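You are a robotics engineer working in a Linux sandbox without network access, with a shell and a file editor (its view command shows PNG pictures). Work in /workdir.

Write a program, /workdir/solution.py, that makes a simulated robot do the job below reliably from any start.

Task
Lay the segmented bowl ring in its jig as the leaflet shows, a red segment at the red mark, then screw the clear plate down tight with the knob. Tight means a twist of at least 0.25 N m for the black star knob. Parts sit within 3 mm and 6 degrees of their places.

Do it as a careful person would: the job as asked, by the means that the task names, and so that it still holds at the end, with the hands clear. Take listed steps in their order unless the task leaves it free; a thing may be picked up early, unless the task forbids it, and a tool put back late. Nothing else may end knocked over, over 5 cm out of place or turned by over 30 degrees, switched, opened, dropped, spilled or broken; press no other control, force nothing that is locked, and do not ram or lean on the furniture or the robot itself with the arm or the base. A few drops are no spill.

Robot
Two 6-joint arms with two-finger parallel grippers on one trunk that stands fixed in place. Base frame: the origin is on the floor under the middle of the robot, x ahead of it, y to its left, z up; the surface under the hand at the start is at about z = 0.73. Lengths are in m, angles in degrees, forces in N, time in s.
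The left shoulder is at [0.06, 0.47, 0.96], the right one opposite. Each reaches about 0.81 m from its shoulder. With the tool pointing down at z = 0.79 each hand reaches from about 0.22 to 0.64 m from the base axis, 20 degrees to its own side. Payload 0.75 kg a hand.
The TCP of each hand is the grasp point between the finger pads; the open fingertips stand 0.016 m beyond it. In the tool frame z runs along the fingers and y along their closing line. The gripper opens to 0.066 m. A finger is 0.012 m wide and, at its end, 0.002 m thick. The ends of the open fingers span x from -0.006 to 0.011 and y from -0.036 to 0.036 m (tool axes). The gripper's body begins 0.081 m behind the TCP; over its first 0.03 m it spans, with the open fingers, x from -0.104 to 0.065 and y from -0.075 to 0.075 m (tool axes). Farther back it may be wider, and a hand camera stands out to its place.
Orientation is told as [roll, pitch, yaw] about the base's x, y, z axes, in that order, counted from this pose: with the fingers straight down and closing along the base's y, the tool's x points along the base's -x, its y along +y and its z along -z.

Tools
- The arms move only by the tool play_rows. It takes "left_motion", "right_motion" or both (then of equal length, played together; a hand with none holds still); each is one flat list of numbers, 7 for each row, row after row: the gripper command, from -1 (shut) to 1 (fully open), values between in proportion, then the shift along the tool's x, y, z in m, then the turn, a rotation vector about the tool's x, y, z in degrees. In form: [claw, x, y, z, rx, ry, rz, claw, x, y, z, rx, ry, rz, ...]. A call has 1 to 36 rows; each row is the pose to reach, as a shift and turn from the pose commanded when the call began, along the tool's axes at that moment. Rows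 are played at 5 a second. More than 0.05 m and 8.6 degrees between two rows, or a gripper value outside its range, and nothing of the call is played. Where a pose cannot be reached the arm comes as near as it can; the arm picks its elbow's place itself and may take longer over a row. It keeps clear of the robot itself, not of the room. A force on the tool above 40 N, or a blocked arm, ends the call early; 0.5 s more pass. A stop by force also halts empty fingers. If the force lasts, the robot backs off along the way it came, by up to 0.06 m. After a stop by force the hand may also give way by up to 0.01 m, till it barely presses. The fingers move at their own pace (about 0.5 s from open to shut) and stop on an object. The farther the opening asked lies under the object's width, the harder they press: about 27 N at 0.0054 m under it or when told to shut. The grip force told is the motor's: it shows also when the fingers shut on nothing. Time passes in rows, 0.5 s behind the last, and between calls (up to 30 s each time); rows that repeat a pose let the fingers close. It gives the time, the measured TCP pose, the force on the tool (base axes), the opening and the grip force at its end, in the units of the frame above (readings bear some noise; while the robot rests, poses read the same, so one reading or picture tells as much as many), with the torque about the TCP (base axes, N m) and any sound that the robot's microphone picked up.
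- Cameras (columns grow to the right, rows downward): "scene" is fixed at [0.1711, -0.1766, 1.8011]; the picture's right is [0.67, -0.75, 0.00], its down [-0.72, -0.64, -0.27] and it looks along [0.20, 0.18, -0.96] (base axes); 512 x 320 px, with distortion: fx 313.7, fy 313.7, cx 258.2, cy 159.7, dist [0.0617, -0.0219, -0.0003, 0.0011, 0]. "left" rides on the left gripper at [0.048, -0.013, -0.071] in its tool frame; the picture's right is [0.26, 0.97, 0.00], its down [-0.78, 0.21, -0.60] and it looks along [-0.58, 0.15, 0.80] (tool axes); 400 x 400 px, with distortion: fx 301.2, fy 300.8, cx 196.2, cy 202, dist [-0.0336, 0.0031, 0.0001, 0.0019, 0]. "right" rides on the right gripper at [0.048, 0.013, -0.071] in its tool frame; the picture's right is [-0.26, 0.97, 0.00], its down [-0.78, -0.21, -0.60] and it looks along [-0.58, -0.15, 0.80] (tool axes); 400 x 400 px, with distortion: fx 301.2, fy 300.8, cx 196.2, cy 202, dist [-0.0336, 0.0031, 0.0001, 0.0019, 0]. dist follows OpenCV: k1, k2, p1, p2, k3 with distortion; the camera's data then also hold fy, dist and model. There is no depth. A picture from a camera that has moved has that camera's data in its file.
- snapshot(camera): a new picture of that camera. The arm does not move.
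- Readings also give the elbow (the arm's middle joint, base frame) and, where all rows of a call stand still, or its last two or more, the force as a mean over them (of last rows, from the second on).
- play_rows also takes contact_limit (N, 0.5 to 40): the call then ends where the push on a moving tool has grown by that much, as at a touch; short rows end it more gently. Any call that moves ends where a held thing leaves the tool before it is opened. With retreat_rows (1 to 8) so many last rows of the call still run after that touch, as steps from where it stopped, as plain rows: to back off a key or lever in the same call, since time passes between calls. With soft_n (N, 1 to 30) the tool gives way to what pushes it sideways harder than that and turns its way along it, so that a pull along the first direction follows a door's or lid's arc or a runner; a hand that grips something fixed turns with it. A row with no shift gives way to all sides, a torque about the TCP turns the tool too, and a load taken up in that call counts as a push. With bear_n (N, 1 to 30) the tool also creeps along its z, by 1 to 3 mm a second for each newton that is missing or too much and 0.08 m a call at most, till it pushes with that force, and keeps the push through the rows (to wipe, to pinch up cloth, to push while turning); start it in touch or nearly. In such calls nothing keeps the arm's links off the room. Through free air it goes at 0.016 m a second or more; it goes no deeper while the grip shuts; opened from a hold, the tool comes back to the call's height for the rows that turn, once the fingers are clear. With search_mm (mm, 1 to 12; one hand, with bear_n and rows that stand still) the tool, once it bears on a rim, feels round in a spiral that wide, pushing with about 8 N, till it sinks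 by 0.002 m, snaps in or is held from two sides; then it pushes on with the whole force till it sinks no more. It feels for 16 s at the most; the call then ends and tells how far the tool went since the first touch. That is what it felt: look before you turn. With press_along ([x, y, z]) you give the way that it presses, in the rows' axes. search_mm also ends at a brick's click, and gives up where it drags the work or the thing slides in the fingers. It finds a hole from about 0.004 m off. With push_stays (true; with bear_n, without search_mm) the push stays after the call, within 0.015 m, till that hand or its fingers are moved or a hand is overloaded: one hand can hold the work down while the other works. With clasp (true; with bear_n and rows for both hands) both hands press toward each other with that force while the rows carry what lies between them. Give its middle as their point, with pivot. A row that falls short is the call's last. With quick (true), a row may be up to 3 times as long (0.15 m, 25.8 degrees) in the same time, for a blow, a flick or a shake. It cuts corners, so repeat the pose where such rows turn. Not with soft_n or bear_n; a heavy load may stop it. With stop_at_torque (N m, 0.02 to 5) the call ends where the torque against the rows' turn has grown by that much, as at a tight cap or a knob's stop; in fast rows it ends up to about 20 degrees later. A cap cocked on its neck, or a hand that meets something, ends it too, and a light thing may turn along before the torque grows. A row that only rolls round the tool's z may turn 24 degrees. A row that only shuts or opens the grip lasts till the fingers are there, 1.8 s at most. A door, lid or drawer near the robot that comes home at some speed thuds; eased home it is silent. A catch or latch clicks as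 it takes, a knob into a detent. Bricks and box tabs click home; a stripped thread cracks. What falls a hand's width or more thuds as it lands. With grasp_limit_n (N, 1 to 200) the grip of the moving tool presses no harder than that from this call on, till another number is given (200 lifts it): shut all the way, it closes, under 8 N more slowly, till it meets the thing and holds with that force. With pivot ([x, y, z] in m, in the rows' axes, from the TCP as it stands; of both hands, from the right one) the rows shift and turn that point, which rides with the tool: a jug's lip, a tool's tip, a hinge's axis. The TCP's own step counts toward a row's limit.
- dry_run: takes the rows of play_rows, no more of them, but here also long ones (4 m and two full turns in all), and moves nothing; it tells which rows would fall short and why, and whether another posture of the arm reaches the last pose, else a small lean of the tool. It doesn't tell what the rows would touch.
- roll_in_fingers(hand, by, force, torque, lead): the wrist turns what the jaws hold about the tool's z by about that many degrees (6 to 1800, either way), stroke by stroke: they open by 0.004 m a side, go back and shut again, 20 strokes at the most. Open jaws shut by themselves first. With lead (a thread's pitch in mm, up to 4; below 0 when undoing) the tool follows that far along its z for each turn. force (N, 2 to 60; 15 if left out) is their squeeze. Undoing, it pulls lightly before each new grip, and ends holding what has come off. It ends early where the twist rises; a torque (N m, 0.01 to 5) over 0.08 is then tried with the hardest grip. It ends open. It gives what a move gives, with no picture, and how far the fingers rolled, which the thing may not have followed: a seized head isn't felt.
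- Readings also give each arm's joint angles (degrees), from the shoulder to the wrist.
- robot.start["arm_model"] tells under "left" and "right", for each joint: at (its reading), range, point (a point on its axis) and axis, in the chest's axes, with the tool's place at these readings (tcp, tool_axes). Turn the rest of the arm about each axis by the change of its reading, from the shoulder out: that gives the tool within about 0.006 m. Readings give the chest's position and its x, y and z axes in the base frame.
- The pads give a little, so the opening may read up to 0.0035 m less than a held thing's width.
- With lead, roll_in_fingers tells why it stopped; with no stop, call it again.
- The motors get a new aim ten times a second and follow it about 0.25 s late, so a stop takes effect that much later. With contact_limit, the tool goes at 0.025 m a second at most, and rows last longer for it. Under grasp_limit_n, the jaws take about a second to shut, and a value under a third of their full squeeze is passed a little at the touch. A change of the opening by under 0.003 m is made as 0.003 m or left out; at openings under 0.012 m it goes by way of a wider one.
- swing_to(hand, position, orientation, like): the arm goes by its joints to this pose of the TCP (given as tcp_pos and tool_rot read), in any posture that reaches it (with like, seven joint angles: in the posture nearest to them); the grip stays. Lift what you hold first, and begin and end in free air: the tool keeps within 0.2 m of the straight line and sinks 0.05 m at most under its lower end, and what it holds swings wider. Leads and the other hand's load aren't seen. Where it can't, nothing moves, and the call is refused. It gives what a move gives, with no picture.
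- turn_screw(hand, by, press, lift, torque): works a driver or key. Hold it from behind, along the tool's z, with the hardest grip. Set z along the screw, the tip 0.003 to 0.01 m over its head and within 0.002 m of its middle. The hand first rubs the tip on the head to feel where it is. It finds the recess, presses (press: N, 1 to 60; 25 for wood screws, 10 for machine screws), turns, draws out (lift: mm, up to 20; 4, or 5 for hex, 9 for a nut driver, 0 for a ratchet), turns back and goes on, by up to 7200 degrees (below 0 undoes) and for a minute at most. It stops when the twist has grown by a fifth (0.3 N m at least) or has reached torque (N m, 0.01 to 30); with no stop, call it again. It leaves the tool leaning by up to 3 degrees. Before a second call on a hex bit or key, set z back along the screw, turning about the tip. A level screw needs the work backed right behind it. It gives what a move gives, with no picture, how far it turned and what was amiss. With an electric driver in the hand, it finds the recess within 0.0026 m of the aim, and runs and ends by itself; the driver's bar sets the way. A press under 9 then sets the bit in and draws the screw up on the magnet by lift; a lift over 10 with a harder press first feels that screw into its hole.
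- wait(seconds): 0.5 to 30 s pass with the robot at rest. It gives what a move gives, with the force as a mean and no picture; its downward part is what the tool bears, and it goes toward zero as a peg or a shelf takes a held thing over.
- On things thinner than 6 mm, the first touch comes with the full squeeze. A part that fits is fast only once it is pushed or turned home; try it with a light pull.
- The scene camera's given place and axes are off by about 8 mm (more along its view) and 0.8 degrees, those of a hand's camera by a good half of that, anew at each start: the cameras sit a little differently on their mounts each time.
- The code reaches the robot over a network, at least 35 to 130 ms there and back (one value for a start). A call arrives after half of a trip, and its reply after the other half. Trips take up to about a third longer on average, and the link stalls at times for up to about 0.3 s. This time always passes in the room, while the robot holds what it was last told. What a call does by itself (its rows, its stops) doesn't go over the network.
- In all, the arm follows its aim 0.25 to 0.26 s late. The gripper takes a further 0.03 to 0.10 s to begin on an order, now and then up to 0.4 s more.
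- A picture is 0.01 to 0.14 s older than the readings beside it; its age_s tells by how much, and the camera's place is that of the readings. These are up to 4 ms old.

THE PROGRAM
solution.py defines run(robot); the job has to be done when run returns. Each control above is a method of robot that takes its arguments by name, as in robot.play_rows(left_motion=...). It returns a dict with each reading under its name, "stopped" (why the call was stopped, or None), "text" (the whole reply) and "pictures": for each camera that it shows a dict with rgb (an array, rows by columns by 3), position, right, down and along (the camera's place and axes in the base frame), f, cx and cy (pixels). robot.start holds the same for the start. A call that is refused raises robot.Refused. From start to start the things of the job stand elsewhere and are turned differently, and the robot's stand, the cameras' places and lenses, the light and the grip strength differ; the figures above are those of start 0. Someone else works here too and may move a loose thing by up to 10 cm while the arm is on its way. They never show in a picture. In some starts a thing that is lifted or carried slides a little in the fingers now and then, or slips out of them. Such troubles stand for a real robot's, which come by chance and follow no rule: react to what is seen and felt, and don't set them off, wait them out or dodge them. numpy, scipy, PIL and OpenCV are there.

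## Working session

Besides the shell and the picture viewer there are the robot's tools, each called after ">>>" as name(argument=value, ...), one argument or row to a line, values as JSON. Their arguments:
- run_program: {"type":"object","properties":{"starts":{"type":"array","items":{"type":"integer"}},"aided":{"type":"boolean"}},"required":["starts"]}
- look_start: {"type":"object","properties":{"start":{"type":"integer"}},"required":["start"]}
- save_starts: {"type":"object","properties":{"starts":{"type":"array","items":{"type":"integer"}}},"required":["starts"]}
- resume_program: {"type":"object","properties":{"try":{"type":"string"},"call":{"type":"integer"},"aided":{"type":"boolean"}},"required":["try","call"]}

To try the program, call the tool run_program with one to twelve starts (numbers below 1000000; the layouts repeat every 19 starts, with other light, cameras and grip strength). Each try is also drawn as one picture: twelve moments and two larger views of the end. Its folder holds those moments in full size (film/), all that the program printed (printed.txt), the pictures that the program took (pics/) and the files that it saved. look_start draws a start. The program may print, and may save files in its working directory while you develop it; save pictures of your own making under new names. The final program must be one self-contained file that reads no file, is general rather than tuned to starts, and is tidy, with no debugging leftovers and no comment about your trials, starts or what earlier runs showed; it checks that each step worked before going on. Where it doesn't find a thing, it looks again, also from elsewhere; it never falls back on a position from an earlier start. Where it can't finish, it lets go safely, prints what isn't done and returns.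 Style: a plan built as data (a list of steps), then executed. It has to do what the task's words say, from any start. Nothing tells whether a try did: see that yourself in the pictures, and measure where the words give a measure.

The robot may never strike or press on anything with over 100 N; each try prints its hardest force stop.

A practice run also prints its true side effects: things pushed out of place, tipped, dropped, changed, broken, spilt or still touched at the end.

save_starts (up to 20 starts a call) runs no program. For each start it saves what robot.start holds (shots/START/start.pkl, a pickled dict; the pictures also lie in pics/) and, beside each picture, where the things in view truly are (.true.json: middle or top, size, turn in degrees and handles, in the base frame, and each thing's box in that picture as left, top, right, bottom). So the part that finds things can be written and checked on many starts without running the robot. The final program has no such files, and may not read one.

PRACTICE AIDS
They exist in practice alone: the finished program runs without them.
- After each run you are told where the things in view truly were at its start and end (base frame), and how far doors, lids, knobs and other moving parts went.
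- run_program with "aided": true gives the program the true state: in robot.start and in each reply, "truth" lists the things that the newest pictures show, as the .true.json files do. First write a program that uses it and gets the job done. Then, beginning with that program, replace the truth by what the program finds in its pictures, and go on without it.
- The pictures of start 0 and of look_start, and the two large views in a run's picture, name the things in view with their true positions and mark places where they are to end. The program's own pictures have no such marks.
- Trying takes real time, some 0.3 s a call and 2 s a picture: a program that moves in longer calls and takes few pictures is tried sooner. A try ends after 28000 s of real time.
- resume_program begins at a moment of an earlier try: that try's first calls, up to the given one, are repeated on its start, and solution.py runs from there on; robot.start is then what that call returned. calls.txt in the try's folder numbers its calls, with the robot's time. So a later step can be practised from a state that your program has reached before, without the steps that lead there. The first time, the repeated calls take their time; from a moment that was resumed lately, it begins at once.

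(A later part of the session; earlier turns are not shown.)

```bash
cd /workdir && cat src/10_geometry.py src/20_*.py
```

```text
"""Lay the segmented ring in its jig and clamp it with the clear plate and the star knob.

All places are kept in the jig's frame: origin on the bench under the stud, z up, the red
mark on -x. Each arm is calibrated against the jig with its own camera. Poses are 4x4
matrices, lengths metres and angles radians.
"""
from dataclasses import dataclass, field
from functools import cache
from itertools import combinations, groupby, product

import cv2
import numpy as np
from scipy.ndimage import gaussian_filter1d, maximum_filter, maximum_filter1d, minimum_filter1d
from scipy.optimize import least_squares
from scipy.spatial import ConvexHull
from scipy.spatial.transform import Rotation

DEG = np.pi / 180
MM = 0.001
UP = np.array([0.0, 0.0, 1.0])

# The kit.
BENCH_Z = 0.73
BOARD_HALF, BOARD_TOP, RIM_TOP = 104.7 * MM, 15 * MM, 21 * MM
DISC, RIM_INNER, RIM_OUTER, CHAMFER = 48.5 * MM, 75.5 * MM, 85.1 * MM, 1.5 * MM
MARK = np.array([[-86.5, 0, 15], [-102, 10.5, 15], [-102, -10.5, 15]]) * MM
STUD_RADIUS, STUD_TOP = 4 * MM, 71.3 * MM
SEG_LONG, SEG_SHORT, SEG_WIDTH, SEG_HEIGHT = 39.7 * MM, 25.8 * MM, 26 * MM, 22 * MM
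RING_RADIUS, RING_TOP = (DISC + RIM_INNER) / 2, BOARD_TOP + SEG_HEIGHT
PLATE_RADIUS, SHEET, HUB_RADIUS, HUB_TOP = 76.5 * MM, 4 * MM, 19 * MM, 24 * MM
KNOB_RADIUS, KNOB_LOBE, KNOB_HEIGHT = 18.9 * MM, 1.85 * MM, 24 * MM
KNOB_START, KNOB_END, PITCH = STUD_TOP - 3.3 * MM, RING_TOP + HUB_TOP, 1.25 * MM
TIGHT = 0.45  # N m; the task asks for 0.25 at least


class Trouble(Exception):
    """A step did not work out."""


class Stopped(Trouble):
    """The robot ended a motion early."""


# ---------------------------------------------------------------- geometry

def pose(rotation=None, position=(0, 0, 0)):
    out = np.eye(4)
    if rotation is not None:
        out[:3, :3] = rotation
    out[:3, 3] = position
    return out


def shift(x, y, z):
    return pose(position=(x, y, z))


def turn(axis, angle):
    """Rotation about the x, y or z axis (0, 1 or 2)."""
    i, j = (axis + 1) % 3, (axis + 2) % 3
    out = np.eye(4)
    out[i, i] = out[j, j] = np.cos(angle)
    out[j, i] = np.sin(angle)
    out[i, j] = -out[j, i]
    return out


def inverse(frame):
    return pose(frame[:3, :3].T, -frame[:3, :3].T @ frame[:3, 3])


def carry(frame, points):
    return np.asarray(points) @ frame[:3, :3].T + frame[:3, 3]


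def nudged(frame, step):
    """The frame turned about its origin by step[:3] and shifted by step[3:], in outer axes."""
    return pose(cv2.Rodrigues(np.array(step[:3], float))[0] @ frame[:3, :3], frame[:3, 3] + step[3:])


def gap(target, frame):
    """The step that nudges frame onto target."""
    spin = Rotation.from_matrix(target[:3, :3] @ frame[:3, :3].T).as_rotvec()
    return np.r_[spin, target[:3, 3] - frame[:3, 3]]


def raised(frame, height):
    return shift(0, 0, height) @ frame


def heading(frame):
    return np.arctan2(frame[1, 0], frame[0, 0])


def wrap(angle, period=2 * np.pi):
    return (angle + period / 2) % period - period / 2


def unit(vectors):
    return vectors / (np.linalg.norm(vectors, axis=-1, keepdims=True) + 1e-12)


def spread(angle, length):
    """Covariance of a step, from its deviations in angle and in length (one or three each)."""
    return np.diag(np.r_[np.broadcast_to(angle, 3), np.broadcast_to(length, 3)] ** 2)


def polygon(apothem, z, sides=12):
    angles = (np.arange(sides) - 0.5) * 2 * np.pi / sides
    radius = apothem / np.cos(np.pi / sides)
    return np.c_[radius * np.cos(angles), radius * np.sin(angles), np.full(sides, z)]


def star(radius, lobe, z, count):
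    """Points round a circle, or round five lobes that stand out from it."""
    angles = np.arange(count) * 2 * np.pi / count
    radii = radius + lobe * np.cos(5 * angles)
    return np.c_[radii * np.cos(angles), radii * np.sin(angles), np.full(count, z)]


def along(lines, count, margin=0.12):
    """Points and unit tangents spread over straight lines, given as pairs of ends."""
    lines = np.asarray(lines, float).reshape(-1, 2, 3)
    share = np.linspace(margin, 1 - margin, count)[None, :, None]
    points = lines[:, :1] * (1 - share) + lines[:, 1:] * share
    return points.reshape(-1, 3), np.repeat(unit(lines[:, 1] - lines[:, 0]), count, axis=0)


def loop(corners):
    return np.stack([corners, np.roll(corners, -1, axis=0)], axis=1)


class Solid:
    """A convex body, for telling what is hidden and what would collide."""

    def __init__(self, corners, planes=None):
        self.corners = np.asarray(corners, float)
        self.planes = np.unique(ConvexHull(self.corners).equations.round(7), axis=0) if planes is None else planes

    def at(self, frame):
        normals = self.planes[:, :3] @ frame[:3, :3].T
        return Solid(carry(frame, self.corners), np.c_[normals, self.planes[:, 3] - normals @ frame[:3, 3]])

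    def distance(self, points):
        return (points @ self.planes[:, :3].T + self.planes[:, 3]).max(axis=-1)

    def hides(self, eye, points, margin):
        """Which lines of sight from eye to points pass through the body, grown by margin."""
        outside = self.planes[:, :3] @ eye + self.planes[:, 3] - margin
        rate = (points - eye) @ self.planes[:, :3].T
        crossing = -outside / np.where(abs(rate) < 1e-12, 1e-12, rate)
        enter = np.where(rate < 0, crossing, 0).max(axis=1)
        leave = np.where(rate >= 0, crossing, 1).min(axis=1)
        return np.maximum(enter, 0) < np.minimum(leave, 1)


def prism(apothem, low, high, sides=12):
    return Solid(np.r_[polygon(apothem, low, sides), polygon(apothem, high, sides)])


def block(xs, ys, zs):
    return Solid(np.array(list(product(xs, ys, zs))) * MM)


# A segment's frame is at its middle, with y toward its short face.
TRAPEZOID = np.array([[-SEG_LONG, -SEG_WIDTH], [SEG_LONG, -SEG_WIDTH],
                      [SEG_SHORT, SEG_WIDTH], [-SEG_SHORT, SEG_WIDTH]]) / 2
SEGMENT = Solid([[*corner, z * SEG_HEIGHT / 2] for z in (-1, 1) for corner in TRAPEZOID])
SEGMENT_FACES = [(3, 2, 1, 0), (4, 5, 6, 7), (0, 1, 5, 4), (1, 2, 6, 5), (2, 3, 7, 6), (3, 0, 4, 7)]
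BOARD = prism(BOARD_HALF, 0, BOARD_TOP, 4)
RIM = prism(RIM_OUTER, 0, RIM_TOP)
STUD = prism(STUD_RADIUS, RIM_TOP, STUD_TOP, 8)

# The frames of plate and knob are in the middle of their undersides; a lobe of the knob lies on x.
PLATE = [prism(PLATE_RADIUS, 0, SHEET, 24), prism(HUB_RADIUS, 0, HUB_TOP, 16)]
KNOB = [Solid(np.r_[star(KNOB_RADIUS, KNOB_LOBE, 0, 20), star(KNOB_RADIUS, KNOB_LOBE, KNOB_HEIGHT, 20)])]

# One finger in the tool's frame, with y counted outward from the face that grips.
FINGER = np.array([[-1.4, 0.2, 16.1], [8.1, 0.2, 16.1], [8.1, 2.2, 16.1], [-1.4, 2.2, 16.1],
                   [-24.6, 6.5, -46], [20.6, 6.5, -46], [20.6, 29.5, -46], [-24.6, 29.5, -46]]) * MM
KNUCKLE = block((-24, 21), (6.5, 29), (-62, -38)).corners
FINGERTIP = np.array([3.3, 0, 16]) * MM


def both_fingers(points, opening):
    return [(points + [0, opening / 2, 0]) * [1, side, 1] for side in (-1, 1)]


def slot_pose(slot):
    """Where the segment of a slot belongs; slots count from the red mark."""
    return turn(2, np.pi + slot * 30 * DEG) @ shift(RING_RADIUS, 0, BOARD_TOP + SEG_HEIGHT / 2) @ turn(2, np.pi / 2)


# ---------------------------------------------------------------- pictures

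def camera_pose(picture):
    axes = np.array([picture["right"], picture["down"], picture["along"]], float).T
    return pose(Rotation.from_matrix(axes).as_matrix(), picture["position"])


class View:
    """A picture with its lens, its camera's pose and the fingers that stand in it."""

    def __init__(self, picture, frame, bench_hue=None):
        self.picture, self.rgb = picture, np.asarray(picture["rgb"], np.float32)
        self.focal = np.array([picture["f"], picture.get("fy", picture["f"])])
        self.middle = np.array([picture["cx"], picture["cy"]])
        self.lens = np.array(picture.get("dist", np.zeros(5)), float)
        self.frame, self.bench_hue = frame, bench_hue
        self.covered = np.zeros(self.rgb.shape[:2], np.uint8)

    @property
    def eye(self):
        return self.frame[:3, 3]

    def project(self, points):
        local = (np.asarray(points) - self.eye) @ self.frame[:3, :3]
        depth = np.maximum(local[..., 2], 2 * MM)
        x, y = local[..., 0] / depth, local[..., 1] / depth
        k1, k2, p1, p2, k3 = self.lens
        r2 = np.minimum(x * x + y * y, 1.5)
        radial = 1 + r2 * (k1 + r2 * (k2 + r2 * k3))
        return np.stack([x * radial + 2 * p1 * x * y + p2 * (r2 + 2 * x * x),
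                         y * radial + 2 * p2 * x * y + p1 * (r2 + 2 * y * y)], -1) * self.focal + self.middle

    def outline(self, corners):
        """The pixels that a convex body covers."""
        mask = np.zeros_like(self.covered)
        pixels = np.clip(self.project(corners), -5000, 5000)
        cv2.fillConvexPoly(mask, cv2.convexHull(np.round(pixels).astype(np.int32)), 1)
        return mask

    def cover_fingers(self, tool, opening, margin):
        for corners in both_fingers(FINGER, opening) + both_fingers(KNUCKLE, opening):
            self.covered |= self.outline(carry(tool, corners))
        self.covered = cv2.dilate(self.covered, cv2.getStructuringElement(cv2.MORPH_ELLIPSE, (2 * margin + 1,) * 2))

    def shows(self, points, blockers=()):
        """Which points lie in the picture and behind neither a finger nor a blocker."""
        pixels = np.round(self.project(points)).astype(int)
        limit = np.array(self.covered.shape[::-1]) - 4
        seen = ((pixels >= 3) & (pixels <= limit)).all(axis=-1) & ((points - self.eye) @ self.frame[:3, 2] > 0.02)
        pixels = np.clip(pixels, 0, limit)
        seen &= self.covered[pixels[..., 1], pixels[..., 0]] == 0
        for solid in blockers:
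            seen &= ~solid.hides(self.eye, points, 0.7 * MM)
        return seen

    def sample(self, pixels):
        pixels = np.clip(pixels, -10, 5000).astype(np.float32)
        return cv2.remap(self.rgb, pixels[..., 0], pixels[..., 1], cv2.INTER_LINEAR, borderMode=cv2.BORDER_REPLICATE)

    def colour(self, points, blockers=()):
        """Median colour at those of the points that show, or None."""
        points = points[self.shows(points, blockers)]
        return np.median(self.sample(self.project(points)[None])[0], axis=0) if len(points) >= 4 else None

    def from_above(self, centre, half, z, step):
        """The picture laid on a level plane: grid points, their colours, and which of them show."""
        ticks = np.arange(-half, half + step / 2, step)
        grid = np.stack(np.broadcast_arrays(centre[0] + ticks[:, None], centre[1] + ticks, z), -1)
        return grid, self.sample(self.project(grid)), self.shows(grid)


def warmth(colour):
    return np.log((colour[..., 0] + 4) / (colour[..., 1] + 4))


def contrast(slope, colour):
    """Strength of a colour step: against the local brightness, with changes of hue counted extra."""
    hue = slope - colour * (slope.sum(-1, keepdims=True) / (colour.sum(-1, keepdims=True) + 1))
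    return (np.linalg.norm(slope, axis=-1) + 2 * np.linalg.norm(hue, axis=-1)) / (colour.mean(-1) + 30)


def find_edges(view, points, tangents, falls, reach):
    """Look across each projected edge point for a colour step.

    falls gives for each point the colour weights that drop toward the edge's right hand side,
    seen along its tangent; zeros accept any step. Returns pixels, normals and which were found.
    """
    pixels = view.project(points)
    lengthwise = unit(view.project(points + tangents * 0.2 * MM) - pixels)
    normals = np.c_[-lengthwise[:, 1], lengthwise[:, 0]]
    offsets = np.arange(-reach - 2.5, reach + 2.6, 0.5)
    line = pixels[:, None] + normals[:, None] * offsets[:, None]
    profile = sum(view.sample(line + lengthwise[:, None] * k) for k in (-2, -1, 0, 1, 2)) / 5
    slope = gaussian_filter1d(profile, 1.7, axis=1, order=1, mode="nearest") * 4
    signed = -2 * np.einsum("nsc,nc->ns", slope, falls) / (profile.mean(axis=(1, 2))[:, None] + 30)
    level = gaussian_filter1d(profile, 6, axis=1, mode="nearest")
    strength = np.where(falls.any(axis=1)[:, None], signed, contrast(slope, level))[:, 4:-4]
    offsets = offsets[4:-4]
    peaks = (strength[:, 1:-1] >= strength[:, :-2]) & (strength[:, 1:-1] > strength[:, 2:]) & (strength[:, 1:-1] > 0.11)
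    merit = np.sqrt(np.maximum(strength[:, 1:-1], 0)) * np.exp(-0.5 * (offsets[1:-1] / reach) ** 2) * peaks
    best = merit.argmax(axis=1) + 1
    before, top, after = (strength[np.arange(len(points)), best + k] for k in (-1, 0, 1))
    fine = np.clip(0.5 * (before - after) / np.minimum(before - 2 * top + after, -1e-9), -1, 1)
    return pixels + normals * (offsets[best] + 0.5 * fine)[:, None], normals, peaks.any(axis=1)


@dataclass
class Fit:
    frame: np.ndarray
    covariance: np.ndarray
    hits: int
    share: float


def fit_body(view, edges_of, guess, prior, reaches, blockers=()):
    """Pose of a known body from its edges in a picture, starting from a guess with covariance prior.

    edges_of(eye) gives points, tangents and falls, all in the body's frame.
    """
    frame, stiffness = guess, np.linalg.inv(prior)
    for reach in reaches:
        local, tangents, falls = edges_of(carry(inverse(frame), view.eye))
        seen = view.shows(carry(frame, local), blockers)
        if seen.sum() < 8:
            return Fit(guess, prior, 0, 0.0)
        pixels, normals, found = find_edges(view, carry(frame, local[seen]), tangents[seen] @ frame[:3, :3].T,
                                            falls[seen], reach)
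        local, pixels, normals = local[seen][found], pixels[found], normals[found]
        for scale in (reach / 2, reach / 3, reach / 4, reach / 4):
            points = carry(frame, local)
            projected = view.project(points)
            misses = ((pixels - projected) * normals).sum(axis=1)
            rates = np.stack([((view.project(points + axis * 1e-5) - projected) * normals).sum(axis=1) / 1e-5
                              for axis in np.eye(3)], axis=1)
            jacobian = np.c_[np.cross(points - frame[:3, 3], rates), rates]
            weights = 1 / (1 + (misses / scale) ** 2) ** 2 / (2 * scale) ** 2
            information = jacobian.T * weights @ jacobian + stiffness
            pull = jacobian.T @ (weights * misses) + stiffness @ gap(guess, frame)
            frame = nudged(frame, np.linalg.solve(information, pull))
    hits = int((abs(misses) < max(0.9, 0.55 * MM * view.focal[0] / np.linalg.norm(frame[:3, 3] - view.eye))).sum())
    return Fit(frame, np.linalg.inv(information), hits, hits / seen.sum())


def edge_set(*groups):
    """Join (points, tangents, fall) groups."""
    return (np.concatenate([g[0] for g in groups]), np.concatenate([g[1] for g in groups]),
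            np.concatenate([np.tile(np.array(g[2], float), (len(g[0]), 1)) for g in groups]))


ANY, RED, GREEN, BLUE = (0, 0, 0), (1, 0, 0), (0, 1, 0), (0, 0, 1)


def jig_edges(eye):
    disc, tangents = along(loop(polygon(DISC, RIM_TOP - CHAMFER)), 6)
    sight = eye - disc
    far = (sight * np.cross(tangents, UP)).sum(axis=1) < -0.8 * sight[:, 2]
    disc[far] = along(loop(polygon(DISC - CHAMFER, RIM_TOP)), 6)[0][far]
    return edge_set((*along(loop(polygon(RIM_OUTER, RIM_TOP + 0.2 * MM)), 10), BLUE),
                    (*along(loop(polygon(BOARD_HALF, BOARD_TOP, 4)), 40, 0.03), RED),
                    (disc, tangents, BLUE), (*along(loop(MARK[::-1]), 4, 0.25), GREEN))


def facing(corners, faces, eye):
    return [face for face in faces
            if unit(np.cross(corners[face[1]] - corners[face[0]], corners[face[2]] - corners[face[1]]))
            @ unit(eye - corners[face[0]]) > 0.08]


def segment_edges(eye):
    pairs = {tuple(sorted(pair)) for face in facing(SEGMENT.corners, SEGMENT_FACES, eye) for pair in loop(face)}
    return edge_set((*along(SEGMENT.corners[np.array(sorted(pairs))], 13), ANY))


def curve(corners):
    return along(loop(corners), 1, 0.5)


def plate_edges(eye):
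    return edge_set((*curve(star(HUB_RADIUS - 0.7 * MM, 0, HUB_TOP, 72)), ANY),
                    (*curve(star(4.6 * MM, 0, HUB_TOP, 20)[::-1]), GREEN))


def knob_edges(eye):
    """The outline of the head's top: past its bevel on the near side, at the bevel's ridge on the far side."""
    points, tangents = curve(star(KNOB_RADIUS, KNOB_LOBE, KNOB_HEIGHT - 1.5 * MM, 80))
    sight = eye - points
    far = (sight * np.cross(tangents, UP)).sum(axis=1) < -0.8 * sight[:, 2]
    points[far] = curve(star(KNOB_RADIUS - 1.2 * MM, KNOB_LOBE, KNOB_HEIGHT, 80))[0][far]
    return edge_set((points, tangents, ANY))


def finger_edges(opening):
    """The outline of the open fingers against whatever lies behind them."""
    def edges_of(eye):
        groups = []
        for corners, order in zip(both_fingers(FINGER, opening), (1, -1)):
            faces = [face[::order] for face in SEGMENT_FACES]
            pairs = {tuple(pair) for face in facing(corners, faces, eye) for pair in loop(face)}
            for a, b in sorted(pair for pair in pairs if pair[::-1] not in pairs and min(pair) < 4):
                groups.append((*along(corners[[b, a]], 5 if max(a, b) < 4 else 30, 0.05), GREEN))
        return edge_set(*groups)
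    return edges_of


# ---------------------------------------------------------------- finding things

def spot_jig(view, centre, half, z):
    """Rough pose of the jig from its white disc and rim and its red mark, with a score; z is the bench's height."""
    step = 2 * MM
    grid, colours, seen = view.from_above(centre, half, z + RIM_TOP, step)
    light = np.log(cv2.GaussianBlur(colours, (0, 0), 0.6) + 4)
    blueness = np.clip(2 * light[..., 2] - light[..., 0] - light[..., 1], -2, 2)
    radius = np.hypot(*np.mgrid[-51:52, -51:52]) * step

    def ring_mean(image, inner, outer):
        ring = ((radius >= inner) & (radius < outer)).astype(np.float32)
        total, count = (cv2.filter2D(part.astype(np.float32), -1, ring, borderType=cv2.BORDER_CONSTANT)
                        for part in (image * seen, seen))
        return np.where(count > 0.35 * ring.sum(), total / np.maximum(count, 1), np.nan)

    bands = [(0.015, DISC), (DISC + 0.004, RIM_INNER - 0.002), (RIM_INNER + 0.002, RIM_OUTER + 0.001), (0.09, 0.102)]
    disc, channel, rim, board = (ring_mean(blueness + 0.5 * light[..., 2], *band) for band in bands)
    score = np.nan_to_num(np.minimum(disc, rim) - np.maximum(channel, board), nan=-1)
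    peak = np.unravel_index(score.argmax(), score.shape)
    offsets = grid[..., :2] - grid[peak][:2]
    redness = cv2.GaussianBlur(warmth(colours) * seen * (colours[..., 0] > 60), (0, 0), 1.5)
    redness *= abs(np.linalg.norm(offsets, axis=-1) - 0.097) < 0.01
    mark = np.unravel_index(redness.argmax(), redness.shape)
    frame = shift(*grid[peak][:2], z) @ turn(2, np.arctan2(-offsets[mark][1], -offsets[mark][0]))
    return frame, score[peak], redness[mark] > 0.55


def hue(colour):
    light = np.log(colour + 4)
    return light[..., ::2] - light[..., 1:2]


def bench_hue(view):
    """The bench's hue in a picture that shows much of it: that of the greenest share."""
    smooth = cv2.blur(view.rgb, (7, 7))
    colours = smooth[(view.covered == 0) & (smooth[..., 1] > 35)]
    return np.median(hue(colours[warmth(colours) <= np.percentile(warmth(colours), 25)]), axis=0)


def like_bench(view, colours):
    return (np.linalg.norm(hue(colours) - view.bench_hue, axis=-1) < 0.09) & (colours[..., 1] > 25)


def within(outline, *shares):
    """Points on copies of an outline that are scaled about its middle."""
    middle, points = outline.mean(axis=0), along(loop(outline), max(16 // len(outline), 1))[0]
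    return np.concatenate([middle + (points - middle) * share for share in shares])


def tell_segment(view, top, blockers):
    """'red', 'dark' or 'pale' by the colour within the outline top, or None if that is no wood."""
    inside = view.colour(within(top, 0.3, 0.7), blockers)
    if inside is None:
        return None
    red, blue = hue(inside) - view.bench_hue
    if red < 0.18 or red - blue < 0.3:
        return None
    return "red" if red + blue > 0.66 else "dark" if red + blue > 0.26 else "pale"


def tell_plate(view, top, blockers):
    hole, steel = view.colour(within(top, 0.08, 0.15), blockers), view.colour(within(top, 0.5, 0.8), blockers)
    plain = hole is not None and steel is not None and warmth(steel) - view.bench_hue[0] < 0.45
    return "plate" if plain and hole[1] < 0.7 * steel[1] else None


def tell_knob(view, top, blockers):
    inside, around = view.colour(within(top, 0.3, 0.7), blockers), view.colour(within(top, 1.5, 1.9), blockers)
    plain = inside is not None and around is not None and 0.05 < warmth(inside) - view.bench_hue[0] < 0.42
    return "knob" if plain and inside[1] < 1.1 * around[1] else None


@dataclass(eq=False)
class Model:
    """A kind of part as it rests on a level surface: its pose over the origin, and how it shows."""
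    shape: list
    rest: np.ndarray
    top: np.ndarray
    period: float
    edges_of: object
    tell: object

    @property
    def radius(self):
        return max(np.linalg.norm(solid.corners[:, :2], axis=1).max() for solid in self.shape)


def resting_segment(rest):
    corners = carry(rest, SEGMENT.corners)
    top = max(SEGMENT_FACES, key=lambda face: corners[list(face), 2].mean())
    return Model([SEGMENT], raised(rest, -corners[:, 2].min()), SEGMENT.corners[list(top)], 360 * DEG, segment_edges, tell_segment)


UPRIGHT = resting_segment(np.eye(4))
FLAT_PLATE = Model(PLATE, np.eye(4), star(HUB_RADIUS - 0.7 * MM, 0, HUB_TOP, 16), DEG, plate_edges, tell_plate)
STANDING_KNOB = Model(KNOB, np.eye(4), star(KNOB_RADIUS, KNOB_LOBE, KNOB_HEIGHT - MM, 20), 72 * DEG, knob_edges, tell_knob)


def match_outline(view, centre, half, outline, period):
    """Places and headings where a level outline shows best, as (score, x, y, heading)."""
    step = 1.25 * MM
    grid, colours, seen = view.from_above(centre, half, outline[:, 2].mean(), step)
    colours = cv2.GaussianBlur(colours, (0, 0), 0.8)
    level = cv2.GaussianBlur(colours, (0, 0), 2)
    slopes = np.gradient(colours, axis=(0, 1))
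    inner = cv2.erode(seen.astype(np.uint8), np.ones((3, 3))) > 0
    sharp = [np.minimum(contrast(slopes[0] * np.cos(a) + slopes[1] * np.sin(a), level), 3) for a in np.arange(24) * 7.5 * DEG]
    sharp = [cv2.dilate(np.where(inner, np.clip((sharp[k] - sharp[k - 12]) / 0.2, 0, 1), 0.3).astype(np.float32),
                        np.ones((2, 2))) for k in range(24)]
    best, best_heading = np.zeros((2, *seen.shape), np.float32)
    for angle in np.arange(0, period - 1e-6, 7.5 * DEG):
        points, tangents = along(loop(carry(turn(2, angle), outline)), 20 // len(outline), 0.12 if len(outline) < 8 else 0.5)
        across = np.round(np.arctan2(-tangents[:, 0], tangents[:, 1]) / (7.5 * DEG)).astype(int) % 24
        votes = np.array([np.roll(sharp[k], -np.round(p[:2] / step).astype(int), (0, 1)) for p, k in zip(points, across)])
        sides = votes.reshape(4, -1, *seen.shape).mean(axis=1)
        score = 0.7 * sides.mean(axis=0) + 0.3 * sides.min(axis=0)
        best_heading[score > best] = angle
        best = np.maximum(best, score)
    best += 0.02 * cv2.GaussianBlur(best, (0, 0), 1.5)
    peaks = np.argwhere((best == maximum_filter(best, 9)) & (best > 0.45) & seen)
    return sorted(((best[i, j], *grid[i, j, :2], best_heading[i, j]) for i, j in peaks), reverse=True)


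def find_parts(view, centre, half, model, floor=0.0, blockers=(), hints=()):
    """Parts that rest as in model at the height floor, as (fit, kind); hints are poses to try first."""
    rest = raised(model.rest, floor)
    prior = spread((0.5 * DEG, 0.5 * DEG, 10 * DEG), (4 * MM, 4 * MM, 1.5 * MM))
    matches = match_outline(view, centre, half, carry(rest, model.top), model.period)[:40]
    places = [(*hint[:2, 3], heading(hint @ inverse(rest))) for hint in hints] + [match[1:] for match in matches]
    found = []
    for (x, y, angle), doubt in product(places, (3 * MM, 5 * MM)):
        guess = shift(x, y, 0) @ turn(2, angle) @ rest
        known = any(fit.share > 0.85 and np.linalg.norm(gap(fit.frame, guess)[3:]) < 12 * MM for fit, _ in found)
        if not known and model.tell(view, carry(guess, model.top), blockers):
            scale = view.focal[0] / np.linalg.norm(guess[:3, 3] - view.eye)
            fit = fit_body(view, model.edges_of, guess, prior,
                           np.maximum(np.array([doubt, 2.4 * MM, 1.6 * MM]) * scale, (4, 3, 2)), blockers)
            kind = model.tell(view, carry(fit.frame, model.top), blockers)
            if kind and fit.hits >= 38 and fit.share > 0.7:
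                found.append((fit, kind))
    return found
```

```bash
cd /workdir && cat src/30_*.py src/40_*.py src/50_*.py
```

```text
# ---------------------------------------------------------------- kinematics

SHOULDERS = {"left": np.array([0.06, 0.47, 0.96]), "right": np.array([0.06, -0.47, 0.96])}
JOINT_SENSE = {"left": np.array([-1, 1, 1, -1, 1, -1]), "right": np.ones(6)}
UPPER_ARM, FOREARM, HAND = np.array([0.06, 0, 0.3]), 0.3, 0.2
JOINT_LOW = np.array([-170, -95, 24, -120, 14, -172]) * DEG
JOINT_HIGH = np.array([170, 68.5, 170, 120, 123, 172]) * DEG
SPARE = np.array([3, 1.2, 7, 20, 7, 2.5]) * DEG
DOWN = turn(1, np.pi)


def forward(side, q):
    """Tool pose in the base frame for six joint angles."""
    return (shift(*SHOULDERS[side]) @ turn(2, q[0]) @ turn(1, q[1]) @ shift(*UPPER_ARM) @ turn(1, q[2])
            @ shift(0, 0, FOREARM) @ turn(2, q[3]) @ turn(1, q[4]) @ turn(2, q[5]) @ shift(0, 0, HAND))


def backward(side, tool):
    """Joint angles, elbow up, for a tool pose in the base frame; stretched out where it is too far."""
    wrist = carry(tool, [0, 0, -HAND]) - SHOULDERS[side]
    upper, crank, span = np.linalg.norm(UPPER_ARM), np.arctan2(UPPER_ARM[0], UPPER_ARM[2]), np.linalg.norm(wrist)

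    def corner(a, b, opposite):
        return np.arccos(np.clip((a * a + b * b - opposite * opposite) / (2 * a * b), -1, 1))

    swing = np.arctan2(wrist[1], wrist[0])
    shoulder = np.arctan2(np.hypot(*wrist[:2]), wrist[2]) - corner(upper, span, FOREARM) - crank
    elbow = np.pi - corner(upper, FOREARM, span) + crank
    rest = (turn(2, swing) @ turn(1, shoulder + elbow)).T[:3, :3] @ tool[:3, :3]
    return np.array([swing, shoulder, elbow, np.arctan2(rest[1, 2], rest[0, 2]),
                     np.arccos(np.clip(rest[2, 2], -1, 1)), np.arctan2(rest[2, 1], -rest[2, 0])])


def within_limits(q, spare=0):
    return bool(((q >= JOINT_LOW - spare) & (q <= JOINT_HIGH + spare)).all())


def read_tool(side, reply):
    angles = Rotation.from_euler("xyz", reply[side + "_tool_rot"], degrees=True)
    return pose(angles.as_matrix(), reply[side + "_tcp_pos"]) @ DOWN


class Calibration:
    """Where an arm's tool and camera truly are in the jig's frame, given its joint readings.

    The unknowns are the jig's x, y, z and heading, the zero errors of joints 2 to 6 (that of
    joint 1 is part of the jig's pose) and the camera's error on its mount.
    """
    DOUBT = np.r_[0.05, 0.05, 5 * MM, 0.3, np.array([0.5, 0.5, 3.5, 2.5, 2.5]) * DEG, [0.5 * DEG] * 3, [5 * MM] * 3]
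    SCATTER = spread(0.12 * DEG, 0.5 * MM)

    def __init__(self, side, mount, jig):
        self.side, self.told_mount = side, mount
        self.guess = np.r_[jig[:3, 3], heading(jig), np.zeros(11)]
        self.sightings, self.fingers = [], []
        self.adopt(self.guess)

    def adopt(self, values):
        self.values = values
        self.jig = shift(*values[:3]) @ turn(2, values[3])
        self.zero = np.r_[0, values[4:9]]
        self.mount = nudged(self.told_mount, values[9:])

    def tool(self, q):
        return inverse(self.jig) @ forward(self.side, q + self.zero)

    def joints(self, tool):
        return backward(self.side, self.jig @ tool) - self.zero

    def add_sighting(self, q, fit, camera):
        """Take in a fit of the jig, made with the camera assumed at camera."""
        seen = inverse(fit.frame) @ camera
        lever = np.eye(6)
        lever[3:, :3] = np.cross(seen[:3, 3], np.eye(3))
        self.sightings.append((q, seen, self.whitener(lever @ fit.covariance @ lever.T + self.SCATTER)))

    def add_fingers(self, fit):
        """Take in a fit of the fingers, made in the tool's frame with the camera as told."""
        self.fingers.append((fit.frame, self.whitener(fit.covariance + spread(0.3 * DEG, 0.3 * MM))))

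    @staticmethod
    def whitener(covariance):
        return np.linalg.inv(np.linalg.cholesky(covariance))

    def solve(self):
        def misses(values):
            self.adopt(values)
            parts = [weight @ gap(seen, self.tool(q) @ self.mount) for q, seen, weight in self.sightings]
            parts += [weight @ gap(seen, self.told_mount @ inverse(self.mount)) for seen, weight in self.fingers]
            return np.concatenate(parts + [(values - self.guess) / self.DOUBT])

        result = least_squares(misses, self.values, loss="soft_l1", f_scale=2.0, x_scale=self.DOUBT, max_nfev=12)
        self.adopt(result.x)



# ---------------------------------------------------------------- the bench

STOCK = {"red": 3, "dark": 3, "pale": 6, "plate": 1, "knob": 1}


@dataclass(eq=False)
class Thing:
    """A part of the kit: loose on the bench, in a hand, or fitted in the jig."""
    kind: str
    model: Model
    frame: np.ndarray
    state: str = "loose"
    failures: list = field(default_factory=list)

    @property
    def solids(self):
        return [solid.at(self.frame) for solid in self.model.shape]

    @property
    def place(self):
        return self.frame[:3, 3]


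class Bench:
    """What is known of the bench: the parts on it, where it is bare, and how high things stand."""
    CELL, CORNER, SHAPE = 2 * MM, np.array([-0.7, -0.9]), (600, 900)
    LEAFLET_SLOPE, LEAFLET_HEIGHT = 1.45, 0.28

    def __init__(self):
        self.things = []
        self.grid = np.moveaxis(np.indices(self.SHAPE), 0, -1) * self.CELL + self.CORNER
        self.bare = np.zeros(self.SHAPE, bool)

    @classmethod
    def cells(cls, points):
        index = np.clip(np.round((points[..., :2] - cls.CORNER) / cls.CELL), 0, np.array(cls.SHAPE) - 1).astype(int)
        return index[..., 0], index[..., 1]

    def loose(self, kind=None):
        return [thing for thing in self.things if thing.state == "loose" and kind in (None, thing.kind)]

    def missing(self):
        kinds = [thing.kind for thing in self.things]
        return [kind for kind, count in STOCK.items() if kinds.count(kind) < count]

    def solids(self, *left_out):
        return [solid for thing in self.things if thing.state != "held" and thing not in left_out
                for solid in thing.solids]

    def blockers(self, *left_out):
        """What hides the view; the plate's sheet does not."""
        return [thing.solids[-1] for thing in self.things if thing.state != "held" and thing not in left_out]

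    def fitted(self, kind):
        return [thing for thing in self.things if thing.state == "fitted" and thing.kind == kind]

    def mark_bare(self, view):
        points = np.dstack([self.grid, np.zeros(self.SHAPE)])
        bare = like_bench(view, cv2.blur(view.sample(view.project(points)), (3, 3)))
        bare &= view.shows(points) & (np.linalg.norm(points - view.eye, axis=-1) < 1.6 * view.eye[2])
        self.bare |= cv2.morphologyEx(bare.astype(np.uint8), cv2.MORPH_OPEN, np.ones((7, 7))) > 0

    def take_stock(self, view, centre, half, models):
        """Bring the loose parts up to date from a picture. Returns those that it shows."""
        clearance, shown = self.terrain(0, *self.loose()), []
        found = [(*item, model) for model in models for item in find_parts(
            view, centre, half, model, 0, [BOARD], [thing.frame for thing in self.loose() if thing.model is model])]
        for fit, kind, model in sorted(found, key=lambda item: -item[0].share):
            place = fit.frame[:3, 3]
            on_bench = (clearance(place[None]) > -8 * MM
                        or self.bare[self.cells(place + star(model.radius + 10 * MM, 0, 0, 24))].mean() > 0.45)
            if not on_bench or any(np.linalg.norm(place - thing.place) < 22 * MM for thing in shown):
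                continue
            thing = next((thing for thing in self.loose(kind) if np.linalg.norm(place - thing.place) < 22 * MM), None)
            if thing is None:
                thing = Thing(kind, model, fit.frame)
                self.things.append(thing)
            thing.model, thing.frame = model, fit.frame
            shown.append(thing)
            self.bare |= np.linalg.norm(self.grid - place[:2], axis=-1) < model.radius + 8 * MM
        for thing in self.loose():
            colour = view.colour(within(carry(thing.frame, thing.model.top), 0.3, 0.7))
            replaced = any(np.linalg.norm(other.place - thing.place) < 22 * MM for other in shown)
            if thing not in shown and (replaced or colour is not None and like_bench(view, colour)):
                self.things.remove(thing)
        return shown

    def free_spots(self, near, radius, *left_out):
        """Places on bare bench with room for a thing of that radius, the nearest first.

        A wide thing may overhang the bench's front edge as long as its middle is well borne.
        """
        in_front = (np.cumsum(self.bare, axis=0) == 0) & self.bare.any(axis=0)
        borne, room = (cv2.distanceTransform(mask.astype(np.uint8), cv2.DIST_L2, 5) * self.CELL
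                       for mask in (self.bare, self.bare | in_front))
        spots = np.r_[[near[:2]], self.grid[::6, ::6].reshape(-1, 2)]
        spots = spots[((borne > 23 * MM) & (room > radius + 4 * MM))[self.cells(spots)]]
        clearance = self.terrain(max(radius + 10 * MM, 42 * MM), *left_out)
        spots = [spot for spot in spots if clearance(np.r_[spot, 0][None]) == 0]
        return sorted(spots, key=lambda spot: np.linalg.norm(spot - near[:2]))

    def leaflet(self):
        """Heights behind the last bare bench, where the leaflet leans back."""
        x, y = self.grid[:, 0, 0], self.grid[0, :, 1]
        foot = minimum_filter1d(np.where(self.bare, x[:, None], 0.07).max(axis=0), 31)
        foot = np.maximum(foot, np.where(abs(y) < BOARD_HALF + 0.04, BOARD_HALF, 0.07))
        return np.clip((x[:, None] - foot) * self.LEAFLET_SLOPE, 0, self.LEAFLET_HEIGHT) * (abs(y) < 0.36)

    def terrain(self, margin, *left_out, floor=0.0):
        """A function that tells how far points stay above everything, all grown sideways by margin."""
        heights = np.zeros(self.SHAPE, np.float32)
        for solid in sorted([BOARD, RIM, STUD, *self.solids(*left_out)], key=lambda solid: solid.corners[:, 2].max()):
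            corners = np.stack(self.cells(solid.corners)[::-1], -1).astype(np.int32)
            cv2.fillConvexPoly(heights, cv2.convexHull(corners), float(solid.corners[:, 2].max()))
        size = 2 * round(margin / self.CELL) + 1
        heights = cv2.dilate(np.maximum(heights, self.leaflet()).clip(floor), cv2.getStructuringElement(cv2.MORPH_ELLIPSE, (size, size)))
        return lambda points: (points[:, 2] - heights[self.cells(points)]).min()


# ---------------------------------------------------------------- the arms

def cloud(corners, pitch):
    """Points spread along all lines between the corners of a body."""
    lines = corners[np.array(list(combinations(range(len(corners)), 2)))]
    points = along(lines, int(np.ptp(corners, axis=0).max() / pitch) + 2, 0)[0]
    return points[np.unique(np.round(points / (pitch / 2)), axis=0, return_index=True)[1]]


FINGER_POINTS = np.r_[FINGER, cloud(FINGER, 5 * MM), KNUCKLE]
BODY_POINTS = np.concatenate([cloud(block(*spans).corners, 14 * MM) for spans in [
    ((-30, 30), (-78, 78), (-115, -78)), ((25, 72), (-35, 35), (-110, -60)),
    ((-112, -30), (-30, 30), (-135, -93)), ((-45, 45), (-45, 45), (-240, -115))]])
WIDE_OPEN, SHUT = 66 * MM, 0.0
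HEADROOM, TRUNK_FRONT, TRUNK_TOP = 0.46, 0.18, 0.849


@cache
def hand_points(opening):
    return np.concatenate([*both_fingers(FINGER_POINTS, opening), BODY_POINTS])


HAND_HULL = hand_points(WIDE_OPEN)[::3]


def rates(function, q):
    """How the pose that function gives changes with each joint."""
    here = function(q)
    return np.stack([gap(function(q + step), here) / 1e-5 for step in np.eye(6) * 1e-5], axis=1)


class Arm:
    """One arm with its gripper and camera.

    Friction leaves each joint short of its command, by an amount that depends on the way it last
    moved. The arm learns these lags as it goes and adds them to its commands.
    """
    ONSET = np.array([0.15, 0.05, 0.5, 1, 1, 1]) * DEG
    LEARNING = np.array([0.3, 0.6, 0.25, 0.15, 0.15, 0.15])
    ROLL_FRICTION = 0.07

    def __init__(self, robot, side, bench):
        self.robot, self.side, self.bench = robot, side, bench
        self.read(robot.start)
        self.command, self.in_step, self.jaws = self.q, False, WIDE_OPEN
        self.lag = np.array([[0.14, 3.0, 0.7, 0.3, 0.25, 0.3], [-0.17, 0.3, -0.05, -0.3, -0.3, -0.3]]) * DEG
        self.thing, self.in_hand, self.bench_hue = None, None, None
        mount = inverse(read_tool(side, robot.start)) @ camera_pose(robot.start["pictures"][side])
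        self.cal = Calibration(side, mount, shift(0.45, 0, BENCH_Z))

    @property
    def tool(self):
        return self.cal.tool(self.q)

    @property
    def twist(self):
        """The torque about the vertical that resists a clockwise turn of the hand."""
        return self.reply[self.side + "_wrist_torque"][2] - self.ROLL_FRICTION

    def read(self, reply):
        """Take in a reply. The joint angles are refined by the tool's pose, which is told with more digits."""
        q = np.delete(reply[self.side + "_joint angles"], 2) * DEG * JOINT_SENSE[self.side]
        weight = 1 / np.r_[[0.05 * DEG] * 3, [0.1 * MM] * 3]
        slopes = rates(lambda q: forward(self.side, q), q) * weight[:, None]
        pull = slopes.T @ (weight * gap(read_tool(self.side, reply), forward(self.side, q)))
        self.q = q + np.linalg.solve(slopes.T @ slopes + np.eye(6) / (0.1 * DEG) ** 2, pull)
        self.opening, self.reply = reply[self.side + "_grip_width"], reply

    def look(self):
        picture = self.robot.snapshot(camera=self.side)["pictures"][self.side]
        view = View(picture, self.tool @ self.cal.mount, self.bench_hue)
        view.cover_fingers(self.tool, self.opening, 4 if self.cal.sightings else 20)
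        return view

    def points(self):
        """Points on the hand and on what it holds, in the tool's frame."""
        load = [carry(self.in_hand, cloud(solid.corners, 10 * MM)) for solid in self.thing.model.shape] if self.thing else []
        return np.concatenate([hand_points(round(max(self.opening, self.jaws), 3)), *load])

    def reaches(self, tool, spare=0):
        """Whether the joints allow this pose, with the hand under the shelf and off the robot's body."""
        if not within_limits(self.cal.joints(tool), spare) or carry(tool, [0, 0, -HAND])[2] > HEADROOM:
            return False
        points = carry(self.cal.jig @ tool, HAND_HULL)
        on_trunk = (points[:, 0] < TRUNK_FRONT) & (points[:, 2] < TRUNK_TOP)
        return not (on_trunk | (np.linalg.norm((points - SHOULDERS[self.side])[:, :2], axis=1) < 0.11)).any()

    def wrist_reach(self, q):
        return np.linalg.norm((carry(forward(self.side, q), [0, 0, -HAND]) - SHOULDERS[self.side])[:2])

    def lag_scale(self, q):
        """The shoulder's lag grows with the load on it."""
        return np.array([1, max(self.wrist_reach(q), 0.3) / 0.55, 1, 1, 1, 1])

    def swing(self, q):
        """Go to q by the joints; this also brings the robot's command in step with ours."""
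        tool = forward(self.side, q)
        self.read(self.robot.swing_to(
            hand=self.side, position=tool[:3, 3].tolist(),
            orientation=Rotation.from_matrix((tool @ DOWN)[:3, :3]).as_euler("xyz", degrees=True).tolist(),
            like=np.insert(q * JOINT_SENSE[self.side] / DEG, 2, 0).tolist()))
        self.command, self.in_step = q, True

    def play(self, commands, **options):
        """Play joint commands as rows."""
        queue, last = [], self.command
        for command in commands:
            step = abs(gap(forward(self.side, command), forward(self.side, last)))
            count = int(max(np.linalg.norm(step[:3]) / (7.5 * DEG), np.linalg.norm(step[3:]) / 0.043)) + 1
            queue += list(np.linspace(last, command, count + 1)[1:])
            last = command
        while queue:
            batch, queue = queue[:36], queue[36:]
            origin = inverse(forward(self.side, self.command))
            steps = [gap(origin @ forward(self.side, command), np.eye(4)) for command in batch]
            rows = [[2 * self.jaws / WIDE_OPEN - 1, *step[3:], *step[:3] / DEG] for step in steps]
            self.read(self.robot.play_rows(**{self.side + "_motion": np.ravel(rows).tolist()}, **options))
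            self.command = batch[-1]
            stop = self.reply["stopped"] or next((key for key in self.reply if "out of reach" in key or "would meet" in key), None)
            if stop:
                self.command, self.in_step = self.q - self.lag.mean(axis=0) * self.lag_scale(self.q), False
                raise Stopped(f"the {self.side} arm stopped: {stop}")

    def follow(self, path, free=True, **options):
        """Lead the joints along path. Unless the way is free, nothing is learnt from where they end."""
        commands, at, way = [], self.q, np.zeros(6)
        for q in path:
            way, at = np.clip(way + (q - at) / self.ONSET, -1, 1), q
            shares = np.array([1 - way, 1 + way]) / 2
            commands.append(q - (shares * self.lag).sum(axis=0) * self.lag_scale(q))
        self.play(commands + commands[-1:], **options)
        if free and self.in_step:
            surprise = np.clip((self.q - at) / self.lag_scale(at), -DEG, DEG)
            self.lag += self.LEARNING * surprise * shares / (shares ** 2).sum(axis=0)

    def move(self, target, **options):
        """Go straight to target."""
        start = self.tool
        step = gap(target, start)
        count = int(max(np.linalg.norm(step[3:]) / (12 * MM), np.linalg.norm(step[:3]) / (4 * DEG))) + 1
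        path = [self.cal.joints(nudged(start, step * share)) for share in np.linspace(0, 1, count + 1)[1:]]
        self.follow([np.clip(q, JOINT_LOW - SPARE, JOINT_HIGH + SPARE) for q in path], **options)

    def offset_joints(self, q, offset):
        """Joint angles that shift the fingertips by offset from where q has them, with the wrist as in q."""
        def tip(q):
            return self.cal.tool(q) @ shift(*FINGERTIP)

        goal, q = tip(q)[:3, 3] + offset, q.copy()
        for _ in range(3):
            q[:3] += np.linalg.solve(rates(tip, q)[3:, :3], goal - tip(q)[:3, 3])
        return np.clip(q, JOINT_LOW - SPARE, JOINT_HIGH + SPARE)

    def glide(self, target, *offsets, **options):
        """Go through offsets from target. The wrist, whose play is the worst, keeps the angles it has at target."""
        final, path = self.cal.joints(target), [self.q]
        if not within_limits(final, SPARE):
            raise Trouble(f"the {self.side} arm does not reach its aim")
        for offset in offsets:
            q = self.offset_joints(final, offset)
            count = int(np.linalg.norm(gap(self.cal.tool(q), self.cal.tool(path[-1]))[3:]) / (6 * MM)) + 1
            path += list(np.linspace(path[-1], q, count + 1)[1:])
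        self.follow(path[1:], **options)

    def rise(self, height):
        """Go straight up, out of touch with things."""
        self.follow([self.offset_joints(self.q, UP * share * height) for share in (0.1, 0.25, 0.5, 0.75, 1)])

    def travel(self, goal):
        """Go to the joint angles goal, lifting the arm over whatever is in the way."""
        clearance, points = self.bench.terrain(14 * MM, floor=HUB_TOP), self.points()
        margin = 12 * MM if len(self.cal.sightings) > 3 else 60 * MM
        if not self.in_step:
            self.swing(self.command)
        way = gap(self.cal.tool(goal), self.tool)
        count = int(max(abs(goal - self.q).max() / (5.5 * DEG), np.linalg.norm(way[3:]) / 0.025)) + 2
        path = self.q + (goal - self.q) * (0.5 - 0.5 * np.cos(np.linspace(0, np.pi, count + 2)))[:, None]
        lifts = np.zeros(len(path))
        for k, q in enumerate(path):
            while lifts[k] < 40 * DEG and clearance(carry(self.cal.tool(q - [0, lifts[k], 0, 0, 0, 0]), points)) < margin:
                lifts[k] += 0.5 * DEG
        path[:, 1] -= maximum_filter1d(lifts, 3)
        self.follow([*path, goal])

    def grip(self, opening):
        self.jaws = opening
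        self.play([self.command] * 3)

    def park(self):
        goal = backward(self.side, shift(0.28, SHOULDERS[self.side][1], 0.99) @ DOWN)
        if abs(goal - self.q).max() > 8 * DEG:
            self.travel(goal) if self.in_step or self.cal.sightings else self.swing(goal)

    def vantages(self, point, distance):
        """Joint angles from which the camera looks at point, each with how far it is from a close, steep view."""
        sight = unit(self.cal.mount[:3, :3] @ [0, -0.1, 1])
        clearance, points = self.bench.terrain(14 * MM), self.points()
        for yaw, lean, farther in product(np.arange(0, 360, 12) * DEG, np.arange(-18, 43, 12) * DEG, (1, 1.35)):
            attitude = turn(2, yaw) @ turn(1, lean) @ DOWN
            tool = shift(*point) @ attitude @ shift(*(-distance * farther * sight - self.cal.mount[:3, 3]))
            if self.reaches(tool) and clearance(carry(tool, points)) > 25 * MM:
                yield self.cal.joints(tool), np.arccos(-carry(attitude, sight)[2]) + farther - 1
```

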